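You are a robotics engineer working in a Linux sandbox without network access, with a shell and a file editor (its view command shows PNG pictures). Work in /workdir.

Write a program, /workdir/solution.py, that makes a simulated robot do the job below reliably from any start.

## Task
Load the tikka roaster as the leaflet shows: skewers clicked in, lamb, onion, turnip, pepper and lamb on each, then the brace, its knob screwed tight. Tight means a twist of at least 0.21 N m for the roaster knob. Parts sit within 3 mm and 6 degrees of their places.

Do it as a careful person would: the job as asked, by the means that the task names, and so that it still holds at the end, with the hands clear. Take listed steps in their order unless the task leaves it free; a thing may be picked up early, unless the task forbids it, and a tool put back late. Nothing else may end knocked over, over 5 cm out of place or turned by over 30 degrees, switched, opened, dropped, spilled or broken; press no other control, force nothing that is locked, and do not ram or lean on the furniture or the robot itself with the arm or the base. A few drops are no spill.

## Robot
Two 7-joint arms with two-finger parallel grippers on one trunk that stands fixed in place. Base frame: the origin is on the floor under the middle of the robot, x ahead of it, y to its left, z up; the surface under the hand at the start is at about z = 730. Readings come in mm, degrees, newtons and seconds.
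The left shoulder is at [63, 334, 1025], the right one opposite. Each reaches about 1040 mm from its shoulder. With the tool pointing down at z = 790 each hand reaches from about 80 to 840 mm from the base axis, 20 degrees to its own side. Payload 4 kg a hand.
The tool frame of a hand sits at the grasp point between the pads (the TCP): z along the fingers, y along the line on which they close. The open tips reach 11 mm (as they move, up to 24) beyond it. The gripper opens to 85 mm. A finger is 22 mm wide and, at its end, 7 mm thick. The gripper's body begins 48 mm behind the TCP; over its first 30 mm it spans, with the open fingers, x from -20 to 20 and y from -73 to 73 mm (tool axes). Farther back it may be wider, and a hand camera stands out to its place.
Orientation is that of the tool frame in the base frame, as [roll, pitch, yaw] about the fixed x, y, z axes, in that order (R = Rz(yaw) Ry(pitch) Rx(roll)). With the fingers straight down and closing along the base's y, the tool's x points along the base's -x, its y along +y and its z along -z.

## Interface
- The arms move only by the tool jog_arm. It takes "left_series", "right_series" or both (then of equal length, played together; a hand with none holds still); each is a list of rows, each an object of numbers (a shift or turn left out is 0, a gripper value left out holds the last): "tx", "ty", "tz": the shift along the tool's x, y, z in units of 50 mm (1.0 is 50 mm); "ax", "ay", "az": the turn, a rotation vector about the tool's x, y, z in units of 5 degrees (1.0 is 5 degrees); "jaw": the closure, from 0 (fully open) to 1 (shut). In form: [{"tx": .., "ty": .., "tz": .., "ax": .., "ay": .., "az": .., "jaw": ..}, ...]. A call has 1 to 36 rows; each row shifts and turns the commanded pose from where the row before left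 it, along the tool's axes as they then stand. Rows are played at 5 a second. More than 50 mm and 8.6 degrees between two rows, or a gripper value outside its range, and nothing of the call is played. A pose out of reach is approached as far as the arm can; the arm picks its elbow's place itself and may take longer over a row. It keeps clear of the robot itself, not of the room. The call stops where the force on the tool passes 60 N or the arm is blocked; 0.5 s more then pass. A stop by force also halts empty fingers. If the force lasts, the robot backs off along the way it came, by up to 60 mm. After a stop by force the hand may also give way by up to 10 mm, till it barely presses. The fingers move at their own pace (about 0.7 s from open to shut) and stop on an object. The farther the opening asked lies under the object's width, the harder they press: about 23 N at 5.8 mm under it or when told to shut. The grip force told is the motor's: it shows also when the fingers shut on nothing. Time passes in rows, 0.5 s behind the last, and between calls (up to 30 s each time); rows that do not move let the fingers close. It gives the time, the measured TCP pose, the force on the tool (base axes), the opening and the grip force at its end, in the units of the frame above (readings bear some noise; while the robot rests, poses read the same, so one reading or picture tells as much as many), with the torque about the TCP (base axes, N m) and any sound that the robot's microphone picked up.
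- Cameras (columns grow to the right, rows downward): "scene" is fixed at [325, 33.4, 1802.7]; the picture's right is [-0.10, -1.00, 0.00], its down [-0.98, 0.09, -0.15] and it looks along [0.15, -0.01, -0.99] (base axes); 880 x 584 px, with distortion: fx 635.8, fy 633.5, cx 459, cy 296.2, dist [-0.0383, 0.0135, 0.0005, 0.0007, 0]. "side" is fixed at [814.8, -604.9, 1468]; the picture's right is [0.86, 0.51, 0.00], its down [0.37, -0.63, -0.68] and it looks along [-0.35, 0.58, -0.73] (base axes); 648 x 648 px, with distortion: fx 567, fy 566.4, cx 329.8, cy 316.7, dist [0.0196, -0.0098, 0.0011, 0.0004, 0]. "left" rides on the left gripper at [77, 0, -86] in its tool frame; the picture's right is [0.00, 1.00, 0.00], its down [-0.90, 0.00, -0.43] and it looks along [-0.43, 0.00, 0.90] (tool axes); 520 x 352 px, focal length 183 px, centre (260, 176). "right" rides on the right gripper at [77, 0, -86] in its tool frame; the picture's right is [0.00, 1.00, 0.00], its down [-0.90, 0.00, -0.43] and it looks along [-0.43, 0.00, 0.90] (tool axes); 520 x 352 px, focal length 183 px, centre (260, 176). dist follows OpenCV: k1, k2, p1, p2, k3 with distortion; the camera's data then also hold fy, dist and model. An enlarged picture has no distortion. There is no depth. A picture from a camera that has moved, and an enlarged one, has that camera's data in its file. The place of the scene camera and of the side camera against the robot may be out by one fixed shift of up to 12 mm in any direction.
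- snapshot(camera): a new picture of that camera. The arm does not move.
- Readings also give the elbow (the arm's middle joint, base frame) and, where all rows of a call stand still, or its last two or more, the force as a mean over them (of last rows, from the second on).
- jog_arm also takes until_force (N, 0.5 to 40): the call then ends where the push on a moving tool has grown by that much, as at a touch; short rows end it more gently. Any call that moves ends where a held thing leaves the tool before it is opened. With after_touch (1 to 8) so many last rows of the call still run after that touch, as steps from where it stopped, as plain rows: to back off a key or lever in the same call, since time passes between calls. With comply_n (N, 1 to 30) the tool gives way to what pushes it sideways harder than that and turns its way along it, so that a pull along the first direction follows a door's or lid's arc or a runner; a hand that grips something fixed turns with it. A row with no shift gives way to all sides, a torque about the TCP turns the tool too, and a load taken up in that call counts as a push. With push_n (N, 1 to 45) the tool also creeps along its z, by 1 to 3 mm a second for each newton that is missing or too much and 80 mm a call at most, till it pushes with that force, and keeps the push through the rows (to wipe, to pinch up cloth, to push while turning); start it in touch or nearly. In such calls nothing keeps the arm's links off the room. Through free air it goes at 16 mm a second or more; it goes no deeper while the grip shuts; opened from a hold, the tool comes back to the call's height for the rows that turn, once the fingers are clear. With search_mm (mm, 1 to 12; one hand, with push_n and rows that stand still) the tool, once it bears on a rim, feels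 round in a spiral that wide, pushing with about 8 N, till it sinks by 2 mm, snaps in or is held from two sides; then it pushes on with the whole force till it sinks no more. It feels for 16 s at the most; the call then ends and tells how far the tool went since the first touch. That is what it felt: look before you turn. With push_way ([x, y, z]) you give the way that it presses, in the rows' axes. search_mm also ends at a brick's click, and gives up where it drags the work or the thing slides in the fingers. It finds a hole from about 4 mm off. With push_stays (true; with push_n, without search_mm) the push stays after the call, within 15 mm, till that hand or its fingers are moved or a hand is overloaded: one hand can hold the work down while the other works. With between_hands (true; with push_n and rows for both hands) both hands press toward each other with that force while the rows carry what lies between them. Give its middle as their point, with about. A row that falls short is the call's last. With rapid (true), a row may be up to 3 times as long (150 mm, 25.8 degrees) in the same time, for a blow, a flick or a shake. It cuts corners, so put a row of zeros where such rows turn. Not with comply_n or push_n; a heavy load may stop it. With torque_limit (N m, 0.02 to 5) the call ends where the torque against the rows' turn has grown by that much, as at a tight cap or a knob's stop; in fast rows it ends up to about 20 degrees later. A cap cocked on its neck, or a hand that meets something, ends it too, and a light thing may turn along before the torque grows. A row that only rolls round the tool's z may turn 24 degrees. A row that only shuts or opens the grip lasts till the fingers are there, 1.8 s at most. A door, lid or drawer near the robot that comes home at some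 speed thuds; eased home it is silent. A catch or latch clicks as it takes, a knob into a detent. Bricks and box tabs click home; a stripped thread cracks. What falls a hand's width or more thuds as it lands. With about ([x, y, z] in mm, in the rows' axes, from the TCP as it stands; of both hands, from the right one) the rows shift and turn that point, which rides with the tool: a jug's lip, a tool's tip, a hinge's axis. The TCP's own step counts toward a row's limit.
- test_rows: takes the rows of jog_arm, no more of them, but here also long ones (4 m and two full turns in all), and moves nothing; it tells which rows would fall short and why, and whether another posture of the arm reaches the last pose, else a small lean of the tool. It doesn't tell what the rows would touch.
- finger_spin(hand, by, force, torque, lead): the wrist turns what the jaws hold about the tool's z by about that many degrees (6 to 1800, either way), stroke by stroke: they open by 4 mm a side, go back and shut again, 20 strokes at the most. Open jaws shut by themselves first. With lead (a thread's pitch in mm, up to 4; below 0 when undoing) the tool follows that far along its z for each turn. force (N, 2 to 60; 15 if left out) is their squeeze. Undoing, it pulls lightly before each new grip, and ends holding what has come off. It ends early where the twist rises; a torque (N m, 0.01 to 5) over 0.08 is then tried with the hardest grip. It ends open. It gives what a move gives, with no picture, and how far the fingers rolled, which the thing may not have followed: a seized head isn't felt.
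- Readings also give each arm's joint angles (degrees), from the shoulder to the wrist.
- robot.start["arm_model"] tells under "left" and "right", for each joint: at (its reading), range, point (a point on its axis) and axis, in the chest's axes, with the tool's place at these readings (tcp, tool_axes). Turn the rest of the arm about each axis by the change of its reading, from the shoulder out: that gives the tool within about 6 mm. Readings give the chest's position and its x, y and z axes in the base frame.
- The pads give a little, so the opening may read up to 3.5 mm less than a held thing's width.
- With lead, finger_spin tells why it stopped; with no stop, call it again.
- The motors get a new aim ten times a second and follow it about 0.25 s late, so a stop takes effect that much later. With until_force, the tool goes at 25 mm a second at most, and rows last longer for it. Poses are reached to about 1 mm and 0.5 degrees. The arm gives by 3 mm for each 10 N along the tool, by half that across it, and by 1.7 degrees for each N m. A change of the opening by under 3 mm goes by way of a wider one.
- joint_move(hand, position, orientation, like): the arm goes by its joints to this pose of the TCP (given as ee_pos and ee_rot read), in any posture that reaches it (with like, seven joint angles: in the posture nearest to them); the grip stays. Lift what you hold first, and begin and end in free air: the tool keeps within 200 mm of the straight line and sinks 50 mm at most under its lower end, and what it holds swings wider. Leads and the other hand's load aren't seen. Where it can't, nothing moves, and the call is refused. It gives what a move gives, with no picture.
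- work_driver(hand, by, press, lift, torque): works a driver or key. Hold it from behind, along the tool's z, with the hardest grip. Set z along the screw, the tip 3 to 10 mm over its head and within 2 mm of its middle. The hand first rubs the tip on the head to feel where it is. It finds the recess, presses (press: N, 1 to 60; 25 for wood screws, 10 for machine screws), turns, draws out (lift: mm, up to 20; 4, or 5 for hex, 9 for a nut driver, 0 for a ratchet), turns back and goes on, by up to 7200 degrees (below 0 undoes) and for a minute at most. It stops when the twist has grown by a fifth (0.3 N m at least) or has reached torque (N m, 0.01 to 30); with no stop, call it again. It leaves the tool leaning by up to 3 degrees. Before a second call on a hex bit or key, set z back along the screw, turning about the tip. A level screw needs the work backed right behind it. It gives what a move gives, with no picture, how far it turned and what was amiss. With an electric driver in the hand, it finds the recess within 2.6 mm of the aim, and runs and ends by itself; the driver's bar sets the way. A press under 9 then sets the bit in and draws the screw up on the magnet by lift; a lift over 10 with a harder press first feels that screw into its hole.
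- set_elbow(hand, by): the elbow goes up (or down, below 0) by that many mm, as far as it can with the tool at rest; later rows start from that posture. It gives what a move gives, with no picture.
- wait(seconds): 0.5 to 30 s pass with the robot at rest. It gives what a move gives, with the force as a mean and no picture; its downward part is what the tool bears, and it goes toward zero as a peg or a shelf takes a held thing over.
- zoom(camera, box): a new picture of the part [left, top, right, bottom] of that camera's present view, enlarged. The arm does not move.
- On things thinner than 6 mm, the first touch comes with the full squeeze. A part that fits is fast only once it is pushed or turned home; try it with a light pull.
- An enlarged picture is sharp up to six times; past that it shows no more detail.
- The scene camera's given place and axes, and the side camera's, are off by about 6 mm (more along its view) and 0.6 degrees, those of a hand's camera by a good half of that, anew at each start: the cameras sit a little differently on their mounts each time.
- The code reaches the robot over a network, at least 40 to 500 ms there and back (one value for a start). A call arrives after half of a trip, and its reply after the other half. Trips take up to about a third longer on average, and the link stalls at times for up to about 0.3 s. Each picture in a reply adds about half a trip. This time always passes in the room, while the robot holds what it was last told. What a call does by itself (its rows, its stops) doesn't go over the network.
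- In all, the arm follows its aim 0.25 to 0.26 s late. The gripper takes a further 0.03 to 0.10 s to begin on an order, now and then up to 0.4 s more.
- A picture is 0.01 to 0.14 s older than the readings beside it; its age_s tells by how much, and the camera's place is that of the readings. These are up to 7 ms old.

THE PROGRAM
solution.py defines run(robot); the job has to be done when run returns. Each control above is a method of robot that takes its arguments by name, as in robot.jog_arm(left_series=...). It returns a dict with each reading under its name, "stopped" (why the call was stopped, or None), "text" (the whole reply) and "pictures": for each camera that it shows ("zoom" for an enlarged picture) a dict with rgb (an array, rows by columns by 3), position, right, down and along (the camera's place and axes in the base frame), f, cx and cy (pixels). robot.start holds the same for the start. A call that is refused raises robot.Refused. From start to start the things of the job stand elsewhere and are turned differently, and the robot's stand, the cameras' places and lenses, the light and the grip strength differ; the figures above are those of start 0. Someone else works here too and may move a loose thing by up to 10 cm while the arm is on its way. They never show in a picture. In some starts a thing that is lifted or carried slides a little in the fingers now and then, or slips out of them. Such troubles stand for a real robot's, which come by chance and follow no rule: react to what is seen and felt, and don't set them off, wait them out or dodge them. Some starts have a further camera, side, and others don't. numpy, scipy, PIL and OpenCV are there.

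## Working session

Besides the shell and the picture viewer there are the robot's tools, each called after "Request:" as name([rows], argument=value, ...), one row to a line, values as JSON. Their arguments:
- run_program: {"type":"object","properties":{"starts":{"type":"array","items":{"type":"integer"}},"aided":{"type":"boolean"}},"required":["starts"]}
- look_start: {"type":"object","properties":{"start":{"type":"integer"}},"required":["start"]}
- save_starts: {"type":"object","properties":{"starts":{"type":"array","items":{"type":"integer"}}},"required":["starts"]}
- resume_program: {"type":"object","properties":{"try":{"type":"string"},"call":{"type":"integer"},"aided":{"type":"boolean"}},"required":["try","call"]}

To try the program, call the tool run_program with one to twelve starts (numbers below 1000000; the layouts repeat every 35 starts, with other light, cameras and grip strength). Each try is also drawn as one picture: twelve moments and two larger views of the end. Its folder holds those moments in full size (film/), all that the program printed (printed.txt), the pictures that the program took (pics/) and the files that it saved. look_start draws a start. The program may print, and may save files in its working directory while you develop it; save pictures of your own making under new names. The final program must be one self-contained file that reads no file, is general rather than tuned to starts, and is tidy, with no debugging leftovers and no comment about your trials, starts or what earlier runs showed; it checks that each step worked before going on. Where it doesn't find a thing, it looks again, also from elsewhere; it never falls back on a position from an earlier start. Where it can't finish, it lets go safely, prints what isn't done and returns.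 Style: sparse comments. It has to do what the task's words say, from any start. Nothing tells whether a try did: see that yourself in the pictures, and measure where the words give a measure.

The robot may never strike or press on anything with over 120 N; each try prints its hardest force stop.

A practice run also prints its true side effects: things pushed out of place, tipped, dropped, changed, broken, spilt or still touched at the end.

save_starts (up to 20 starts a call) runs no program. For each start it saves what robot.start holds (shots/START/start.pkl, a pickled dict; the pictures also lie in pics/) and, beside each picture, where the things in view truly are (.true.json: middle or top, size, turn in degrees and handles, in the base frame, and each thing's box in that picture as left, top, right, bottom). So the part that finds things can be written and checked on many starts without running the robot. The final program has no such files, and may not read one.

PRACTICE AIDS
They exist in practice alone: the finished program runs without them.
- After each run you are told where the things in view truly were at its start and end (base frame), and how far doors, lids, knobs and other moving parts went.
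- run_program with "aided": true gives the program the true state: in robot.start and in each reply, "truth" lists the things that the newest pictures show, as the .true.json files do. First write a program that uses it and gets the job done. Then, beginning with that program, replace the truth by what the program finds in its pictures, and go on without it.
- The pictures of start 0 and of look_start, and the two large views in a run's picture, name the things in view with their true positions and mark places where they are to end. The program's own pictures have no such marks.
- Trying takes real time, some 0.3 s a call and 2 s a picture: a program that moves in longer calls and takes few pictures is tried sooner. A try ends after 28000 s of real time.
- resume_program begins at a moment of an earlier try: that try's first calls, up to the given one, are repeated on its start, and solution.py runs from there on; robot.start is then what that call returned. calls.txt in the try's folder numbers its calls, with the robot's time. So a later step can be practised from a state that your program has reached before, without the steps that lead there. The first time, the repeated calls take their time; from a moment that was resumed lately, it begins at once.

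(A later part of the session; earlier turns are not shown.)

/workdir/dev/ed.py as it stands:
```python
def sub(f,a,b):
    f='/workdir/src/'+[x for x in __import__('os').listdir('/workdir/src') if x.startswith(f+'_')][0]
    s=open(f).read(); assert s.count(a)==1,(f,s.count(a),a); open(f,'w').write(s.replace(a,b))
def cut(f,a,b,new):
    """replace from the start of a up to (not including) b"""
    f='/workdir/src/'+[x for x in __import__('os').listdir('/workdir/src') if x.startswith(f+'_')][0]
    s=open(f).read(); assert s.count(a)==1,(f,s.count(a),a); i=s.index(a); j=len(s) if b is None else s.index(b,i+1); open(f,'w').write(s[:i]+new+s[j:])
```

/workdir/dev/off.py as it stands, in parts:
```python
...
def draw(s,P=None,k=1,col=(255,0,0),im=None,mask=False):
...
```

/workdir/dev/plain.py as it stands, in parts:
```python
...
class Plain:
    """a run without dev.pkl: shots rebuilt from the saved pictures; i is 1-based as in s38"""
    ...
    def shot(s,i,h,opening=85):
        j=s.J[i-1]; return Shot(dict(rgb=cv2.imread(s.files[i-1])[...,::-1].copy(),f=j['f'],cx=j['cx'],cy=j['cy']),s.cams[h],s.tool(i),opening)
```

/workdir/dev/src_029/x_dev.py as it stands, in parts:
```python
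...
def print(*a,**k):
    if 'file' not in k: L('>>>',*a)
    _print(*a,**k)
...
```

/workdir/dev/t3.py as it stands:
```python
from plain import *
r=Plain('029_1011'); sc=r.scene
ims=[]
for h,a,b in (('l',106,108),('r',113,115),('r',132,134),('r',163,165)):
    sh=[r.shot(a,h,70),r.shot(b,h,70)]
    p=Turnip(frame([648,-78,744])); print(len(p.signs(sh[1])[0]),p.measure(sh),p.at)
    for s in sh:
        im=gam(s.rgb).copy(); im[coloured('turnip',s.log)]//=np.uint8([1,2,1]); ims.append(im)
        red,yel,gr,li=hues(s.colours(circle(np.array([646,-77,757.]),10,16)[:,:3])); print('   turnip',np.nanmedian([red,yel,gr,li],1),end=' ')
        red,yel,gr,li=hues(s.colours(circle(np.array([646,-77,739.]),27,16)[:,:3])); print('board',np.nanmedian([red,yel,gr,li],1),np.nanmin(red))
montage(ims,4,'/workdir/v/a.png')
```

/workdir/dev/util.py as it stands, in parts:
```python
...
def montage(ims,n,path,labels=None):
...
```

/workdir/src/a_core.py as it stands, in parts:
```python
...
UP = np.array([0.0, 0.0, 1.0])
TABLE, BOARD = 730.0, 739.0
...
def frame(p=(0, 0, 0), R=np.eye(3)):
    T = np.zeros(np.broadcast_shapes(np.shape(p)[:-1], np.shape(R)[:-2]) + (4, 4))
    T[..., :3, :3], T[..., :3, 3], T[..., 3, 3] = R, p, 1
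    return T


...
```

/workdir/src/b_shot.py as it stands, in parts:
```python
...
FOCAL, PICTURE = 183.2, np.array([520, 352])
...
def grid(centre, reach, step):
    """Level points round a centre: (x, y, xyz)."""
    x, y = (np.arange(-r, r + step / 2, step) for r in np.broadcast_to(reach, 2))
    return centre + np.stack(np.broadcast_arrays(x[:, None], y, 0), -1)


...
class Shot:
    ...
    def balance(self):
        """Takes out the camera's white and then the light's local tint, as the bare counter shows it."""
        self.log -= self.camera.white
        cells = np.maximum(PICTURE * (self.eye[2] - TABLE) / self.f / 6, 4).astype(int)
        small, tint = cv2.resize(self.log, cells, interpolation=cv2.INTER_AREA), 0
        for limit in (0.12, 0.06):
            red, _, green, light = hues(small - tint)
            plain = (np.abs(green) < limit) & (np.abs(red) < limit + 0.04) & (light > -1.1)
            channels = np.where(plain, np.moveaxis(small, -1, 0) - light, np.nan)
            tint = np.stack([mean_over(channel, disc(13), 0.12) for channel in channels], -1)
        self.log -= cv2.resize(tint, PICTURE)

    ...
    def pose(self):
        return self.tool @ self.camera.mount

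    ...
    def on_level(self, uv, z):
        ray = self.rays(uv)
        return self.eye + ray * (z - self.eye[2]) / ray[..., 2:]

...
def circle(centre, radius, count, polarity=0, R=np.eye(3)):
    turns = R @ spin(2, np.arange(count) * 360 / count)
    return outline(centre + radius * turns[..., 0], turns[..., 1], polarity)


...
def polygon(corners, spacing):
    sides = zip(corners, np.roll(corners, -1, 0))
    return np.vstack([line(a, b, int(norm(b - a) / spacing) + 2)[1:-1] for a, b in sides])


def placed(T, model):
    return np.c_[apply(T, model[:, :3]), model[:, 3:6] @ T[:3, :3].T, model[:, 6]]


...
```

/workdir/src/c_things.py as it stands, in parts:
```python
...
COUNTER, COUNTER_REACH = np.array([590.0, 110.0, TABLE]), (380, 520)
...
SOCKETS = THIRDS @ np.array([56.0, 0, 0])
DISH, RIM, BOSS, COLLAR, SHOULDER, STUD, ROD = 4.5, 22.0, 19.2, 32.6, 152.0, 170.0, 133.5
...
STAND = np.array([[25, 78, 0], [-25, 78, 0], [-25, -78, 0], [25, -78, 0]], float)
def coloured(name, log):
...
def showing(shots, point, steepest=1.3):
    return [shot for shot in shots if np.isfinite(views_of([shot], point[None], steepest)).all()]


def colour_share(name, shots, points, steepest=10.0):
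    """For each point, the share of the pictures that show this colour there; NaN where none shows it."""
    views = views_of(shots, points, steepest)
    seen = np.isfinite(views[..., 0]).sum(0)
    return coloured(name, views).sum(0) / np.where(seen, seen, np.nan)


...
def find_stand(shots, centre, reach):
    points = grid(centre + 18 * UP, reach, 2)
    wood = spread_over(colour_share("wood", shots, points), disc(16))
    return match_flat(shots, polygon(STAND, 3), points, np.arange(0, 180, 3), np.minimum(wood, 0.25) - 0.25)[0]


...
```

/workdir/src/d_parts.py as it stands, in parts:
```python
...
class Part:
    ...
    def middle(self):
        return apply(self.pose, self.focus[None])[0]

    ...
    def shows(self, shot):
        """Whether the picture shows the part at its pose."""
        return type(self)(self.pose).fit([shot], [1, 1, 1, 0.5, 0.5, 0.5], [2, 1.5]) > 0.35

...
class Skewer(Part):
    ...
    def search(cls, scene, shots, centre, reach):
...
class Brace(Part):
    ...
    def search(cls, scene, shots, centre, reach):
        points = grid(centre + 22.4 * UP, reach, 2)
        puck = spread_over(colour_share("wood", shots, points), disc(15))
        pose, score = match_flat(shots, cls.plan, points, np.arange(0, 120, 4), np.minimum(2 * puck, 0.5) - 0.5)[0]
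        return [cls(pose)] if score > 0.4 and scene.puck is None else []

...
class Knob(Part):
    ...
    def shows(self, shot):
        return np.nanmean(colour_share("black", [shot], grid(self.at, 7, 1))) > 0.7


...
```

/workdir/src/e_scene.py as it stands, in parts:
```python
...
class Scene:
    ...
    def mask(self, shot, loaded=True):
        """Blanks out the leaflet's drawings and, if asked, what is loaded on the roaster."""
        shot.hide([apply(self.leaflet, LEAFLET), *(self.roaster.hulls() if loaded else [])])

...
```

View /workdir/v/a.png

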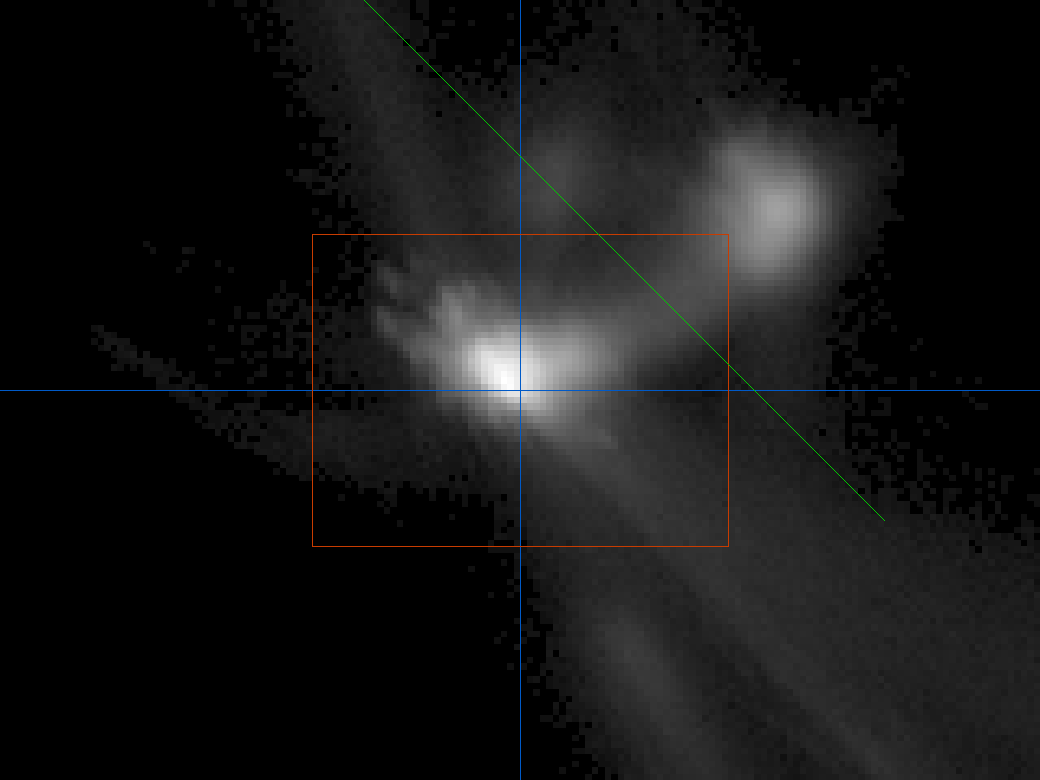

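```bash
cd /workdir/dev; python - <<'EOF'
from ed import *
sub('b','plain = (np.abs(green) < limit) & (np.abs(red) < limit + 0.04) & (light > -1.1)','plain = (np.abs(green) < limit) & (np.abs(red) < limit + 0.04) & (red + green < 0.18) & (light > -1.1)')
EOF
python t3.py; cat > t6.py <<'EOF'
from plain import *
r=Plain('029_1002'); sc=r.scene
f=[j['f'] for j in r.J]; n=len(f)
surveys=[i+1 for i in range(n-11) if [f[i+k]<190 for k in range(12)]==[True,False,False]*4]
print(surveys)
stand=find_stand(r.tiles,COUNTER,COUNTER_REACH)[0]
ims=[]
for i in surveys:
    sh=[r.shot(i+k,'rl'[k//6]) for k in range(12) if k%3]
    for s in sh: sc.mask(s)
    st,score=find_stand(sh,COUNTER,COUNTER_REACH)
    holes=st@frame(np.outer([-50,0,50],[0,1,0])+13.7*UP)
    print(i,st[:3,3],round(score,2),[round(np.nan_to_num(colour_share("wood",sh,grid(h[:3,3],5,1)),nan=1).mean(),2) for h in holes],[round(np.nanmean(colour_share("wood",sh,circle(h[:3,3],6.5,16)[:,:3],1.0)),2) for h in holes])
    for s in showing(sh,st[:3,3],10)[:2]:
        im=gam(s.rgb).copy(); im[coloured('wood',s.log)]//=np.uint8([1,2,1]); ims.append(draw(s,holes[:,:3,3],im=im,col=(0,255,0)))
montage(ims[:9],3,'/workdir/v/a.png')
EOF
python t6.py
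```

```text
30 0.2837210147182532 [646.89 -76.23 751.1 ]
   turnip [ 0.02  0.17  0.15 -0.09] board [ 0.18  0.33  0.11 -0.67] -0.020890713
   turnip [ 0.01  0.17  0.14 -0.11] board [ 0.17  0.32  0.11 -0.69] -0.020593226
30 0.25865632698807417 [647.   -77.28 751.4 ]
   turnip [0.02 0.17 0.15 0.01] board [ 0.17  0.31  0.1  -0.52] 0.0031057
   turnip [0.01 0.16 0.15 0.07] board [ 0.17  0.32  0.1  -0.46] -0.0041794777
30 0.4437130965933136 [646.95 -77.34 750.89]
   turnip [0.02 0.16 0.14 0.02] board [ 0.18  0.33  0.12 -0.54] -0.018956482
   turnip [ 0.01  0.16  0.14 -0.01] board [ 0.17  0.31  0.1  -0.6 ] -0.0194453
30 0.2640405273473334 [646.63 -77.17 749.82]
   turnip [0.02 0.17 0.15 0.  ] board [ 0.17  0.34  0.11 -0.55] -0.025531292
   turnip [0.01 0.17 0.15 0.09] board [ 0.17  0.33  0.11 -0.45] -0.021020502
[1, 55, 58, 61, 64, 67, 83, 102, 115, 118, 134, 150, 153, 156, 159, 162, 182, 197, 200, 203, 206, 209, 222, 225, 228, 231, 234, 237, 250, 253, 256, 259, 262, 265, 268, 271, 274, 277, 293, 311, 329, 332, 335, 338, 341, 357, 375, 378, 381, 384, 387, 403, 406, 409, 412, 415, 430, 446, 464, 467, 470, 473, 476, 494, 514, 530, 533, 536, 539, 542, 557, 560, 563, 566, 569, 572, 575, 578, 581]
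1 [ 718. -148.  748.] 0.81 [np.float64(0.0), np.float64(0.0), np.float64(0.0)] [np.float64(0.0), np.float64(0.0), np.float64(0.0)]
55 [ 716. -144.  748.] 0.89 [np.float64(0.97), np.float64(0.93), np.float64(0.85)] [np.float64(0.94), np.float64(0.88), np.float64(0.88)]
58 [ 716. -144.  748.] 0.89 [np.float64(0.97), np.float64(0.93), np.float64(0.85)] [np.float64(0.94), np.float64(0.88), np.float64(0.88)]
61 [ 710. -148.  748.] 0.73 [np.float64(0.93), np.float64(0.92), np.float64(0.89)] [np.float64(0.96), np.float64(0.88), np.float64(0.94)]
64 [ 710. -148.  748.] 0.73 [np.float64(0.93), np.float64(0.92), np.float64(0.89)] [np.float64(0.96), np.float64(0.88), np.float64(0.94)]
67 [ 718. -146.  748.] 0.87 [np.float64(0.98), np.float64(0.99), np.float64(1.0)] [np.float64(0.91), np.float64(0.88), np.float64(1.0)]
83 [ 716. -144.  748.] 0.86 [np.float64(0.83), np.float64(0.87), np.float64(0.89)] [np.float64(1.0), np.float64(1.0), np.float64(1.0)]
102 [ 716. -146.  748.] 0.86 [np.float64(0.91), np.float64(0.89), np.float64(0.91)] [np.float64(0.94), np.float64(0.94), np.float64(0.94)]
115 [ 710. -144.  748.] 0.9 [np.float64(0.93), np.float64(0.89), np.float64(0.81)] [np.float64(0.88), np.float64(0.84), np.float64(0.88)]
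118 [ 716. -144.  748.] 0.88 [np.float64(0.98), np.float64(0.94), np.float64(0.86)] [np.float64(0.94), np.float64(0.92), np.float64(0.88)]
134 [ 718. -146.  748.] 0.87 [np.float64(0.99), np.float64(0.99), np.float64(1.0)] [np.float64(0.88), np.float64(0.88), np.float64(1.0)]
150 [ 716. -146.  748.] 0.86 [np.float64(0.87), np.float64(0.83), np.float64(0.91)] [np.float64(1.0), np.float64(1.0), np.float64(0.94)]
153 [ 716. -146.  748.] 0.86 [np.float64(0.87), np.float64(0.83), np.float64(0.91)] [np.float64(1.0), np.float64(1.0), np.float64(0.94)]
156 [ 710. -146.  748.] 0.81 [np.float64(0.89), np.float64(0.9), np.float64(0.93)] [np.float64(0.88), np.float64(0.88), np.float64(0.88)]
159 [ 710. -146.  748.] 0.81 [np.float64(0.89), np.float64(0.9), np.float64(0.93)] [np.float64(0.88), np.float64(0.88), np.float64(0.88)]
162 [ 716. -146.  748.] 0.87 [np.float64(0.88), np.float64(0.88), np.float64(0.92)] [np.float64(0.91), np.float64(0.94), np.float64(0.94)]
182 [ 716. -144.  748.] 0.88 [np.float64(0.97), np.float64(0.92), np.float64(0.87)] [np.float64(0.94), np.float64(0.9), np.float64(0.94)]
197 [ 718. -146.  748.] 0.87 [np.float64(0.97), np.float64(0.98), np.float64(1.0)] [np.float64(0.88), np.float64(0.88), np.float64(1.0)]
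200 [ 718. -146.  748.] 0.87 [np.float64(0.97), np.float64(0.98), np.float64(1.0)] [np.float64(0.88), np.float64(0.88), np.float64(1.0)]
203 [ 724. -148.  748.] 0.74 [np.float64(1.0), np.float64(1.0), np.float64(0.76)] [np.float64(1.0), np.float64(1.0), np.float64(1.0)]
206 [ 724. -148.  748.] 0.74 [np.float64(1.0), np.float64(1.0), np.float64(0.76)] [np.float64(1.0), np.float64(1.0), np.float64(1.0)]
209 [ 716. -146.  748.] 0.86 [np.float64(0.87), np.float64(0.86), np.float64(0.96)] [np.float64(1.0), np.float64(1.0), np.float64(0.91)]
222 [ 712. -144.  748.] 0.77 [np.float64(0.96), np.float64(0.96), np.float64(0.74)] [np.float64(0.95), np.float64(0.92), np.float64(0.94)]
225 [ 716. -146.  748.] 0.87 [np.float64(0.88), np.float64(0.89), np.float64(0.92)] [np.float64(0.91), np.float64(0.94), np.float64(0.94)]
228 [ 716. -146.  748.] 0.87 [np.float64(0.88), np.float64(0.89), np.float64(0.92)] [np.float64(0.91), np.float64(0.94), np.float64(0.94)]
231 [ 708. -144.  748.] 0.74 [np.float64(0.97), np.float64(0.92), np.float64(0.77)] [np.float64(0.94), np.float64(0.88), np.float64(0.88)]
234 [ 708. -144.  748.] 0.74 [np.float64(0.97), np.float64(0.92), np.float64(0.77)] [np.float64(0.94), np.float64(0.88), np.float64(0.88)]
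237 [ 716. -144.  748.] 0.88 [np.float64(0.98), np.float64(0.93), np.float64(0.84)] [np.float64(0.94), np.float64(0.88), np.float64(0.84)]
250 [ 712. -150.  748.] 0.72 [np.float64(0.98), np.float64(0.73), np.float64(0.74)] [np.float64(0.96), np.float64(0.69), np.float64(0.72)]
253 [ 718. -146.  748.] 0.87 [np.float64(0.99), np.float64(0.99), np.float64(1.0)] [np.float64(0.88), np.float64(0.88), np.float64(0.97)]
256 [ 718. -146.  748.] 0.87 [np.float64(0.99), np.float64(0.99), np.float64(1.0)] [np.float64(0.88), np.float64(0.88), np.float64(0.97)]
259 [ 724. -148.  748.] 0.71 [np.float64(1.0), np.float64(1.0), np.float64(0.74)] [np.float64(1.0), np.float64(1.0), np.float64(1.0)]
262 [ 724. -148.  748.] 0.71 [np.float64(1.0), np.float64(1.0), np.float64(0.74)] [np.float64(1.0), np.float64(1.0), np.float64(1.0)]
265 [ 716. -144.  748.] 0.85 [np.float64(0.84), np.float64(0.85), np.float64(0.91)] [np.float64(1.0), np.float64(1.0), np.float64(1.0)]
268 [ 716. -144.  748.] 0.85 [np.float64(0.84), np.float64(0.85), np.float64(0.91)] [np.float64(1.0), np.float64(1.0), np.float64(1.0)]
271 [ 710. -146.  748.] 0.81 [np.float64(0.88), np.float64(0.89), np.float64(0.94)] [np.float64(0.88), np.float64(0.88), np.float64(0.91)]
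274 [ 710. -146.  748.] 0.81 [np.float64(0.88), np.float64(0.89), np.float64(0.94)] [np.float64(0.88), np.float64(0.88), np.float64(0.91)]
277 [ 716. -146.  748.] 0.86 [np.float64(0.89), np.float64(0.88), np.float64(0.94)] [np.float64(0.91), np.float64(0.94), np.float64(0.94)]
293 [ 716. -146.  748.] 0.88 [np.float64(0.91), np.float64(0.86), np.float64(0.87)] [np.float64(0.94), np.float64(0.98), np.float64(1.0)]
311 [ 718. -146.  748.] 0.87 [np.float64(0.98), np.float64(0.99), np.float64(1.0)] [np.float64(0.94), np.float64(0.88), np.float64(1.0)]
329 [ 716. -146.  748.] 0.86 [np.float64(0.84), np.float64(0.86), np.float64(0.88)] [np.float64(1.0), np.float64(1.0), np.float64(0.97)]
332 [ 716. -146.  748.] 0.86 [np.float64(0.84), np.float64(0.86), np.float64(0.88)] [np.float64(1.0), np.float64(1.0), np.float64(0.97)]
335 [ 710. -146.  748.] 0.79 [np.float64(0.89), np.float64(0.91), np.float64(0.74)] [np.float64(0.88), np.float64(0.88), np.float64(0.88)]
338 [ 710. -146.  748.] 0.79 [np.float64(0.89), np.float64(0.91), np.float64(0.74)] [np.float64(0.88), np.float64(0.88), np.float64(0.88)]
341 [ 716. -146.  748.] 0.87 [np.float64(0.88), np.float64(0.9), np.float64(0.93)] [np.float64(0.91), np.float64(0.94), np.float64(0.91)]
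357 [ 716. -146.  748.] 0.88 [np.float64(0.94), np.float64(0.88), np.float64(0.87)] [np.float64(0.94), np.float64(0.98), np.float64(1.0)]
375 [ 718. -146.  748.] 0.87 [np.float64(0.97), np.float64(0.99), np.float64(1.0)] [np.float64(0.88), np.float64(0.88), np.float64(1.0)]
378 [ 718. -146.  748.] 0.87 [np.float64(0.97), np.float64(0.99), np.float64(1.0)] [np.float64(0.88), np.float64(0.88), np.float64(1.0)]
381 [ 724. -148.  748.] 0.73 [np.float64(1.0), np.float64(1.0), np.float64(0.73)] [np.float64(1.0), np.float64(1.0), np.float64(1.0)]
384 [ 724. -148.  748.] 0.73 [np.float64(1.0), np.float64(1.0), np.float64(0.73)] [np.float64(1.0), np.float64(1.0), np.float64(1.0)]
387 [ 716. -144.  748.] 0.85 [np.float64(0.86), np.float64(0.85), np.float64(0.89)] [np.float64(1.0), np.float64(1.0), np.float64(1.0)]
403 [ 716. -146.  748.] 0.87 [np.float64(0.9), np.float64(0.9), np.float64(0.95)] [np.float64(0.91), np.float64(0.94), np.float64(0.94)]
406 [ 716. -146.  748.] 0.87 [np.float64(0.9), np.float64(0.9), np.float64(0.95)] [np.float64(0.91), np.float64(0.94), np.float64(0.94)]
409 [ 724. -144.  748.] 0.74 [np.float64(1.0), np.float64(1.0), np.float64(0.99)] [np.float64(1.0), np.float64(1.0), np.float64(1.0)]
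412 [ 724. -144.  748.] 0.74 [np.float64(1.0), np.float64(1.0), np.float64(0.99)] [np.float64(1.0), np.float64(1.0), np.float64(1.0)]
415 [ 718. -144.  748.] 0.87 [np.float64(0.98), np.float64(0.93), np.float64(0.9)] [np.float64(0.94), np.float64(0.92), np.float64(0.84)]
430 [ 718. -148.  748.] 0.87 [np.float64(0.97), np.float64(0.99), np.float64(0.93)] [np.float64(0.88), np.float64(0.91), np.float64(1.0)]
446 [ 716. -146.  748.] 0.86 [np.float64(0.84), np.float64(0.84), np.float64(0.91)] [np.float64(1.0), np.float64(1.0), np.float64(0.94)]
464 [ 716. -146.  748.] 0.87 [np.float64(0.88), np.float64(0.89), np.float64(0.93)] [np.float64(0.94), np.float64(0.94), np.float64(0.88)]
467 [ 716. -146.  748.] 0.87 [np.float64(0.88), np.float64(0.89), np.float64(0.93)] [np.float64(0.94), np.float64(0.94), np.float64(0.88)]
470 [ 724. -146.  748.] 0.75 [np.float64(1.0), np.float64(1.0), np.float64(0.91)] [np.float64(1.0), np.float64(1.0), np.float64(1.0)]
473 [ 724. -146.  748.] 0.75 [np.float64(1.0), np.float64(1.0), np.float64(0.91)] [np.float64(1.0), np.float64(1.0), np.float64(1.0)]
476 [ 716. -144.  748.] 0.88 [np.float64(0.99), np.float64(0.93), np.float64(0.86)] [np.float64(0.97), np.float64(0.94), np.float64(0.91)]
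494 [ 718. -148.  748.] 0.87 [np.float64(0.99), np.float64(0.98), np.float64(0.95)] [np.float64(0.91), np.float64(0.91), np.float64(1.0)]
514 [ 716. -144.  748.] 0.86 [np.float64(0.84), np.float64(0.87), np.float64(0.9)] [np.float64(1.0), np.float64(1.0), np.float64(1.0)]
530 [ 716. -146.  748.] 0.87 [np.float64(0.9), np.float64(0.9), np.float64(0.93)] [np.float64(0.88), np.float64(0.94), np.float64(0.91)]
533 [ 716. -146.  748.] 0.87 [np.float64(0.9), np.float64(0.9), np.float64(0.93)] [np.float64(0.88), np.float64(0.94), np.float64(0.91)]
536 [ 724. -144.  748.] 0.74 [np.float64(1.0), np.float64(1.0), np.float64(0.97)] [np.float64(1.0), np.float64(1.0), np.float64(1.0)]
539 [ 724. -144.  748.] 0.74 [np.float64(1.0), np.float64(1.0), np.float64(0.97)] [np.float64(1.0), np.float64(1.0), np.float64(1.0)]
542 [ 716. -144.  748.] 0.88 [np.float64(0.98), np.float64(0.91), np.float64(0.86)] [np.float64(0.94), np.float64(0.9), np.float64(0.91)]
557 [ 718. -148.  748.] 0.87 [np.float64(0.98), np.float64(0.99), np.float64(0.94)] [np.float64(0.88), np.float64(0.94), np.float64(1.0)]
560 [ 718. -148.  748.] 0.87 [np.float64(0.98), np.float64(0.99), np.float64(0.94)] [np.float64(0.88), np.float64(0.94), np.float64(1.0)]
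563 [ 724. -148.  748.] 0.75 [np.float64(1.0), np.float64(1.0), np.float64(0.76)] [np.float64(1.0), np.float64(1.0), np.float64(1.0)]
566 [ 724. -148.  748.] 0.75 [np.float64(1.0), np.float64(1.0), np.float64(0.76)] [np.float64(1.0), np.float64(1.0), np.float64(1.0)]
569 [ 716. -146.  748.] 0.86 [np.float64(0.84), np.float64(0.83), np.float64(0.91)] [np.float64(1.0), np.float64(1.0), np.float64(0.94)]
572 [ 716. -146.  748.] 0.86 [np.float64(0.84), np.float64(0.83), np.float64(0.91)] [np.float64(1.0), np.float64(1.0), np.float64(0.94)]
575 [ 710. -144.  748.] 0.8 [np.float64(0.9), np.float64(0.9), np.float64(0.83)] [np.float64(0.88), np.float64(0.88), np.float64(0.88)]
578 [ 710. -144.  748.] 0.8 [np.float64(0.9), np.float64(0.9), np.float64(0.83)] [np.float64(0.88), np.float64(0.88), np.float64(0.88)]
581 [ 716. -144.  748.] 0.87 [np.float64(0.89), np.float64(0.9), np.float64(0.93)] [np.float64(0.88), np.float64(0.94), np.float64(0.94)]
```

View /workdir/v/a.png

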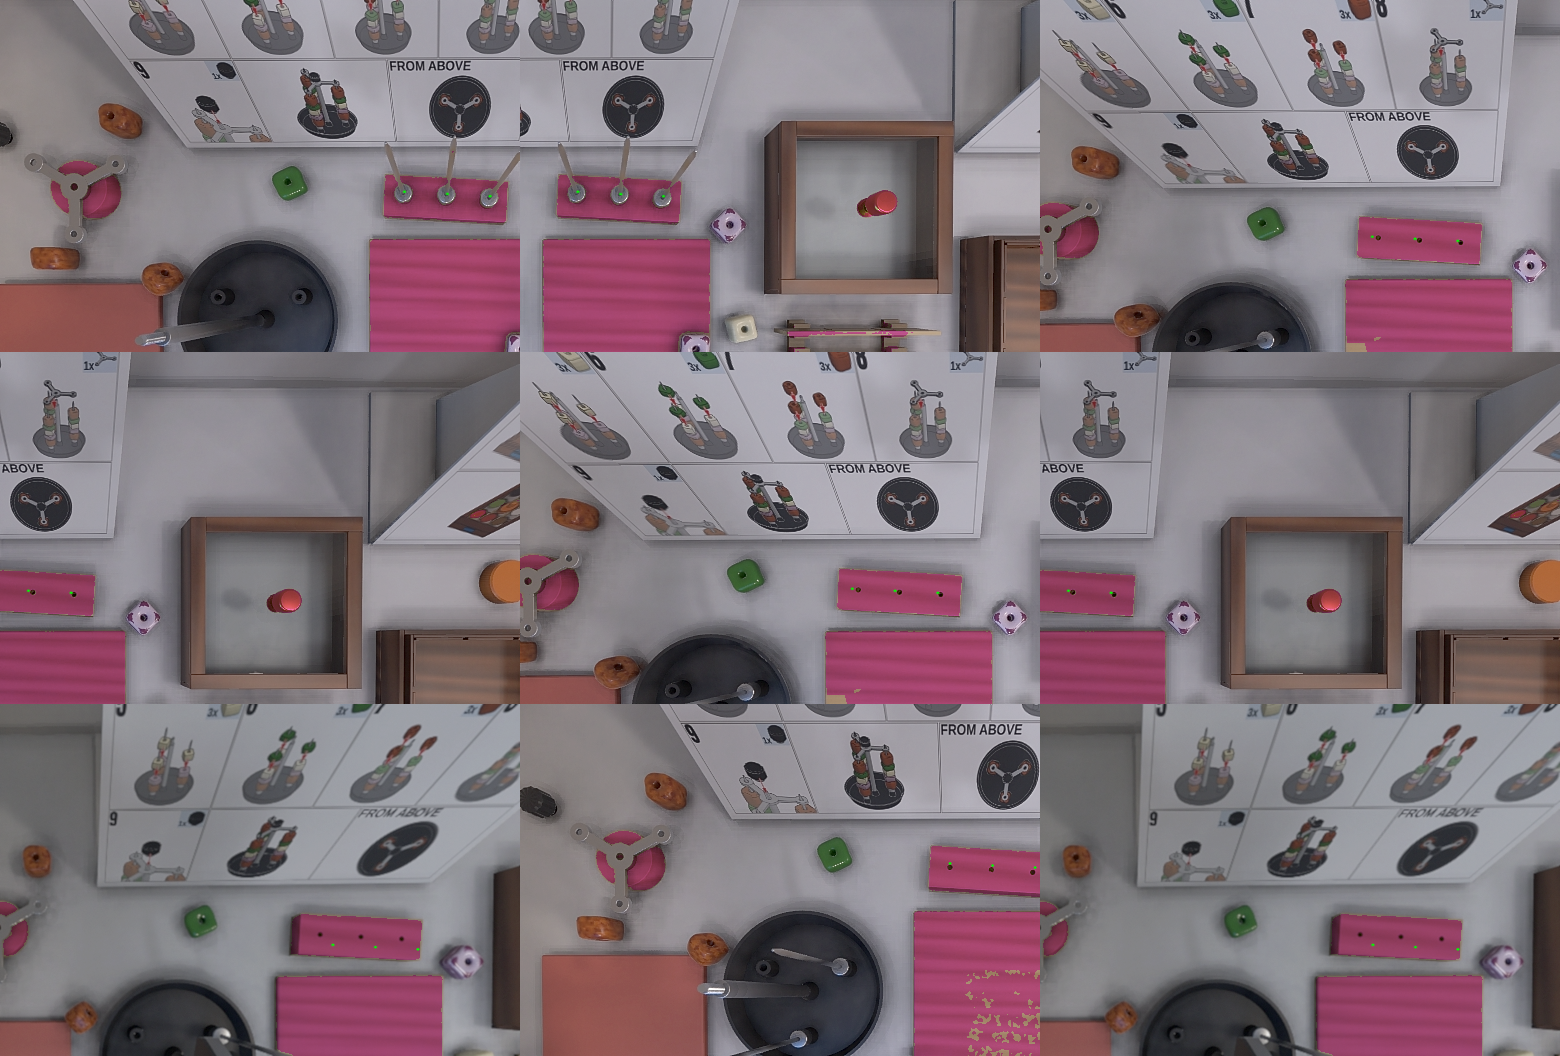

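```bash
cd /workdir/dev; cat > t6.py <<'EOF'
from plain import *
r=Plain('029_1002'); sc=r.scene
f=[j['f'] for j in r.J]; n=len(f)
s=''
i=1
while i<=300:
    if [x<190 for x in f[i-1:i+11]]==[True,False,False]*4: s+=' | S%d |'%i; i+=12
    else:
        j=r.J[i-1]; s+=' %d:%d(%d,%d)'%(i,f[i-1],*j['position'][:2]); i+=1
print(s)
EOF
python t6.py
```

```text
 | S1 | 13:396(483,27) 14:460(521,216) 15:435(535,111) 16:395(585,182) 17:395(582,-21) 18:460(428,93) 19:435(530,62) 20:398(486,136) 21:776(642,-70) 22:183(711,-110) 23:793(711,-110) 24:511(727,-60) 25:563(559,39) 26:370(608,70) 27:567(559,39) 28:776(642,-120) 29:183(707,-160) 30:796(707,-160) 31:511(735,-109) 32:301(633,-175) 33:381(423,14) 34:329(572,-81) 35:301(550,4) 36:756(717,-113) 37:183(736,-190) 38:774(736,-190) 39:503(757,-180) 40:546(569,80) 41:302(424,30) 42:350(468,221) 43:331(490,121) 44:304(535,182) 45:774(589,15) 46:183(569,92) 47:787(569,92) 48:507(565,95) 49:643(466,-183) 50:183(585,-115) 51:565(584,-116) 52:289(559,17) 53:200(559,19) 54:263(731,166) | S55 | | S67 | 79:299(584,-21) 80:346(424,91) 81:328(527,60) 82:299(486,139) | S83 | 95:584(500,-129) 96:183(631,-93) 97:602(631,-93) 98:301(653,-191) 99:379(463,-43) 100:327(625,-95) 101:301(607,-9) | S102 | 114:560(544,-56) | S115 | 127:183(653,190) 128:305(653,190) 129:305(653,190) 130:299(434,-276) 131:348(360,-42) 132:327(376,-170) 133:300(355,-96) | S134 | 146:299(584,-21) 147:347(423,92) 148:328(528,60) 149:299(487,138) | S150 | | S162 | 174:537(524,-52) 175:183(428,-147) 176:520(428,-147) 177:302(385,-147) 178:299(415,-280) 179:381(311,-372) 180:327(385,-222) 181:300(318,-120) | S182 | 194:484(486,-139) 195:183(621,-139) 196:418(621,-139) | S197 | | S209 | 221:537(510,47) | S222 | | S234 | 246:183(653,190) 247:305(653,190) 248:305(653,190) 249:657(532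,68) | S250 | | S262 | | S274 | 286:183(603,269) 287:305(603,269) 288:305(603,269) 289:301(584,-22) 290:347(424,91) 291:329(528,60) 292:301(485,139) | S293 |
```

```bash
cd /workdir/dev; cat > t6.py <<'EOF'
from plain import *
r=Plain('029_1002'); sc=r.scene; ims=[]
for i,h in ((32,'r'),(41,'l'),(79,'r'),(98,'r'),(130,'r'),(146,'r'),(178,'r')):
    sh=[r.shot(i+k,h) for k in range(4)]
    for s in sh: sc.mask(s)
    c=sh[2].on_level(PICTURE/2,TABLE)
    st,score=find_stand(sh,c,230)
    holes=st@frame(np.outer([-50,0,50],[0,1,0])+13.7*UP)
    print(i,c,st[:3,3],round(score,2),np.array([np.nan_to_num(colour_share("wood",sh,grid(h[:3,3],5,1)),nan=1).mean() for h in holes]))
    s=sh[2]; ims.append(draw(s,placed(st,polygon(STAND,3)),k=.75))
for i in (95,97,114,174,176,177,194,196,221): ims.append(draw(r.shot(i,'r'),k=.75))
montage(ims,4,'/workdir/v/a.png')
EOF
python t6.py
```

```text
32 [620.83 -73.24 730.  ] [ 716.83 -145.24  748.  ] 0.87 [0.99 0.97 0.  ]
41 [513.75  80.27 730.  ] [ 525.75 -123.73  748.  ] 0.5 [1. 1. 1.]
79 [572.52  80.62 730.  ] [ 716.52 -149.38  748.  ] 0.47 [1. 1. 1.]
98 [672.92 -90.66 730.  ] [ 716.92 -144.66  748.  ] 0.89 [0.95 0.92 0.95]
130 [ 423.65 -175.37  730.  ] [ 521.65 -133.37  748.  ] 0.68 [1. 1. 1.]
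146 [572.68  80.6  730.  ] [ 524.68 -125.4   748.  ] 0.48 [1. 1. 1.]
178 [ 402.59 -178.03  730.  ] [ 478.59 -152.03  748.  ] 0.65 [1. 1. 1.]
```

View /workdir/v/a.png

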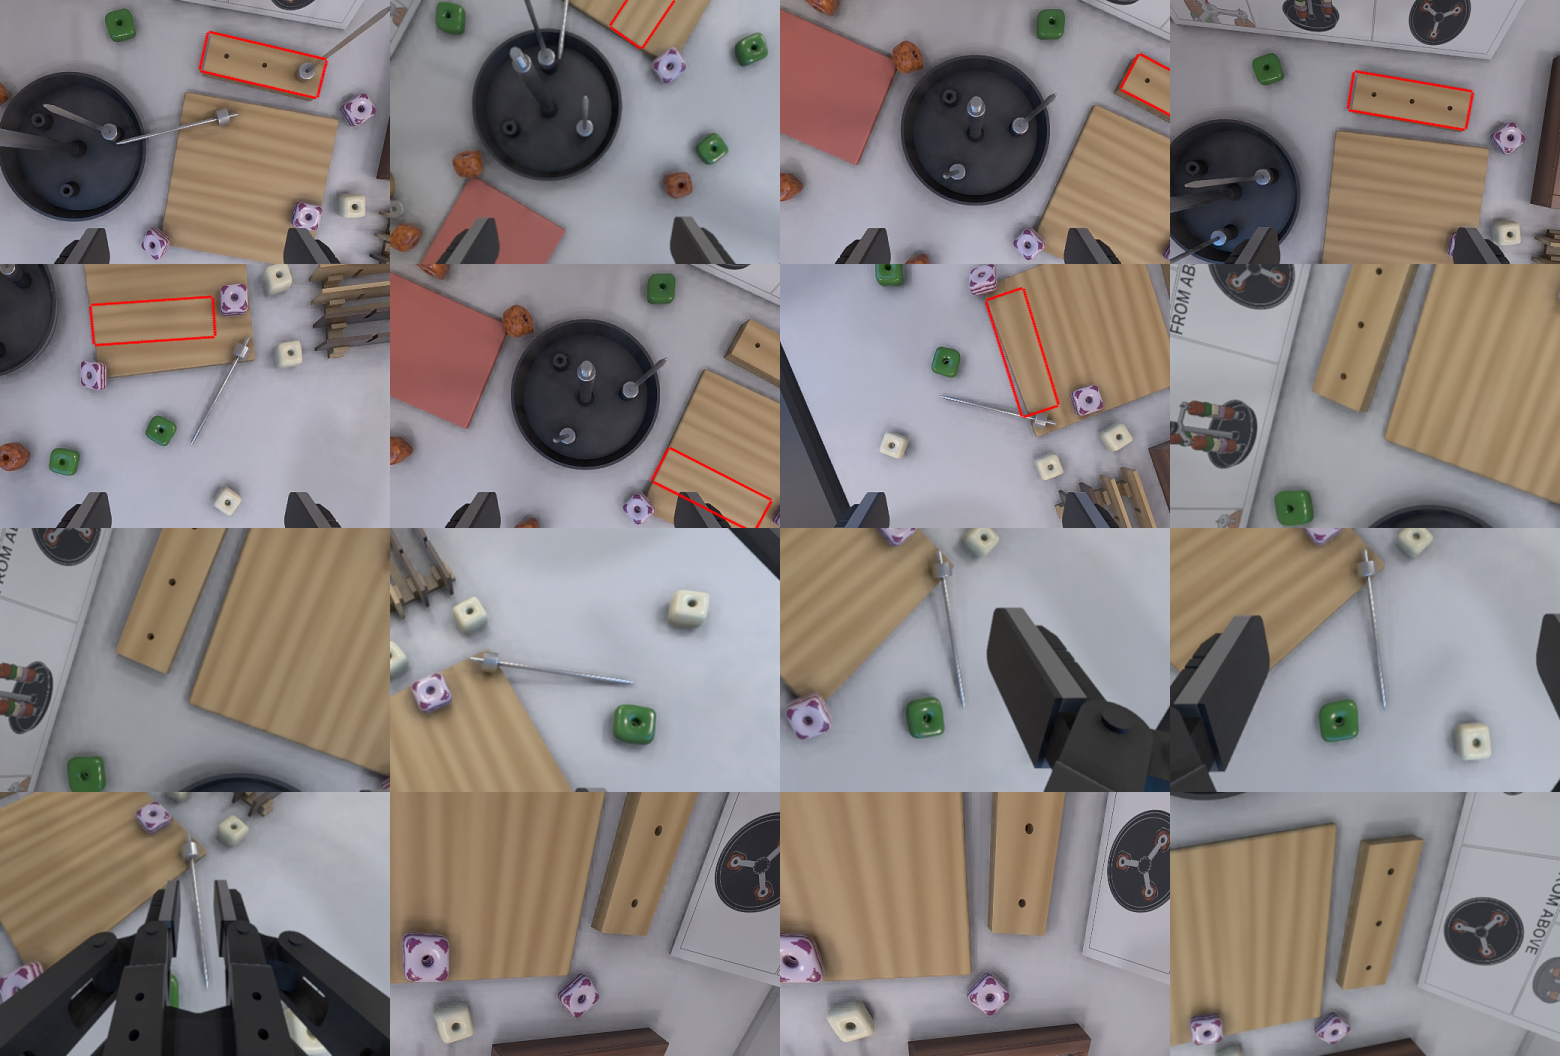

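```bash
cd /workdir/dev; cat > t7.py <<'EOF'
from plain import *
r=Plain('029_1002'); sc=r.scene; ims=[]
sc.roaster.pose
sh=[r.shot(79+k,'r') for k in range(4)]
# which sockets are filled
for slot,s in enumerate(SOCKETS):
    p=Skewer(sc.roaster.pose@frame(s+COLLAR*UP)); 
    if p.shows(sh[2]) and p.shows(sh[0]): sc.roaster.stacks[slot]=[]
print(sc.roaster.stacks)
def show(F): return ' '.join('%s%s>%s %.2f'%(type(p).__name__[:6],p.middle.round().astype(int),p.pose[:3,2].round(1),p.doubt) for p in F)
for i in (55,67,83,102,115,134,150,162,182,197,209,222):
    t=time.time(); sh=[r.shot(i+k,'rl'[k//6]) for k in range(12) if k%3]
    print('S',i,show(sc.search(Skewer,sh)),'%.0fs'%(time.time()-t))
for i,h in ((79,'r'),(98,'r'),(130,'r'),(146,'r'),(178,'r')):
    sh=[r.shot(i+k,h) for k in range(4)]; c=sh[2].on_level(PICTURE/2,TABLE)
    print('L',i,show(sc.search(Skewer,sh,c,230)))
EOF
python t7.py; sed -n 255,326p ../src/b_shot.py
```

```text
[None, [], []]
S 55 Fallen[ 672 -151  775]>[-0.   1.  -0.3] 0.90 11s
S 67  10s
S 83  10s
S 102 Fallen[ 413 -175  820]>[-0.1  0.3  0.9] 0.88 Fallen[ 658 -144  830]>[-0.2  0.8  0.6] 0.88 12s
S 115 Fallen[ 667 -153  750]>[-0.1  1.   0.2] 0.90 11s
S 134  10s
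S 150 Fallen[ 675 -129  788]>[-0.   0.9  0.4] 0.81 9s
S 162 Fallen[ 407 -176  800]>[-0.1  0.3  1. ] 0.85 9s
S 182 Fallen[ 423 -202  744]>[-0.8  0.5 -0.2] 0.71 Fallen[ 674 -215  746]>[-0.1  1.   0. ] 0.87 9s
S 197  11s
S 209 Fallen[ 675 -133  804]>[-0.   0.8  0.6] 0.83 11s
S 222  12s
L 79 
L 98 
L 130 Fallen[ 419 -204  743]>[-0.8  0.6 -0.1] 0.79
L 146 
L 178 Fallen[ 422 -202  738]>[-0.8  0.6 -0.1] 0.85
    """The ends of thin grey bars in a picture, as if they lay on the counter."""
    blue = np.clip(200 + 90 * np.nan_to_num(shot.log[..., 2]), 0, 255).astype(np.uint8)
    ends = shot.on_level(cv2.createLineSegmentDetector().detect(blue)[0].reshape(-1, 2, 2) + 0.5, TABLE + 15)
    ends = ends[norm(ends[:, 1] - ends[:, 0], axis=-1) > 14]
    along = unit(ends[:, 1] - ends[:, 0])[:, None, None]
    ends = ends[:, None] + np.arange(-3, 3.1, 0.75)[:, None, None] * np.cross(along, UP)
    score = np.nan_to_num(ridge(shot, np.linspace(ends[:, :, 0], ends[:, :, 1], 8, axis=2), along, 2.8)).mean(-1)
    best = np.argsort(-score.max(1))[:min(25, np.sum(score.max(1) > 0.35))]
    return ends[best, score[best].argmax(1)]


def bars_in_space(shots):
    """The bars of each picture, and the bars in space that those of two pictures might be."""
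    seen = [(shot.eye, bars(shot)) for shot in shots]
    found = [ends for _, ends in seen]
    for (eye, ends), (other_eye, others) in combinations(seen, 2):
        normals, rays = unit(np.cross(others[:, 0] - other_eye, others[:, 1] - other_eye)), (ends - eye)[:, None]
        met = eye + rays * ((normals @ (other_eye - eye))[:, None, None] / (rays @ normals[..., None]))
        low = (np.abs(met[..., 2] - TABLE - 85) < 95).all(-1)
        found.append(met[low & (norm(met.mean(2) - others.mean(1), axis=-1) < 200)])
    return np.concatenate(found)


def flat_edges(shot, points):
    """The edges seen at a grid of level points, as doubled directions of length 0 to 1."""
    view = np.stack([cv2.GaussianBlur(c, (3, 3), 0.6) for c in np.moveaxis(shot.colours(points), -1, 0)], -1)
    gx, gy = np.gradient(view, axis=(0, 1))
    edges = ((gx + 1j * gy) ** 2).sum(-1)
    return edges / (np.abs(edges) + 1e-3)


def spread_over(values, kernel):
    return cv2.filter2D(np.nan_to_num(values).astype(np.float32), -1, kernel.astype(np.float32),
                        borderType=cv2.BORDER_CONSTANT)


def mean_over(values, kernel, least=0.4):
    return spread_over(values, kernel) / np.maximum(spread_over(np.isfinite(values), kernel), least)


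def disc(outer, inner=0.0):
    r = norm(grid(np.zeros(3), int(outer) + 1, 1), axis=-1)
    kernel = (r <= outer) & (r >= inner)
    return kernel / kernel.sum()


def peaks(score, points, floor, apart):
    """The best places of a score over a grid of points, best first."""
    found, score = [], score.copy()
    while score.max() > floor and len(found) < 20:
        at = np.unravel_index(score.argmax(), score.shape)
        found.append((points[at], score[at]))
        score[norm((points - points[at])[..., :2], axis=-1) < apart] = floor
    return found


def match_flat(shots, model, points, turns, bonus=0):
    """Searches a grid of level points for a flat outline; returns poses with their scores (0 to 1), best first."""
    step = points[1, 0, 0] - points[0, 0, 0]
    edges = np.array([flat_edges(shot, points) for shot in shots])
    edges = np.nansum(edges, 0) / np.maximum(np.isfinite(edges).sum(0), 1)
    best, heading = np.full(edges.shape, -2.0), np.zeros(edges.shape)
    for turn in turns:
        m = placed(frame(R=spin(2, turn)), model)
        cells = np.round(m[:, :2] / step).astype(int)
        half = np.abs(cells).max(0)
        kernel = np.zeros(2 * half + 1, complex)
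        np.add.at(kernel, tuple((cells + half).T), -(m[:, 3] + 1j * m[:, 4]) ** 2 / len(m))
        score = spread_over(edges.real, kernel.real) + spread_over(edges.imag, kernel.imag) + bonus
        heading[score > best] = turn
        best = np.maximum(best, score)
    return [(frame(at[:3], spin(2, at[3])), score) for at, score in peaks(best, np.dstack([points, heading]), -2, 60)]
```

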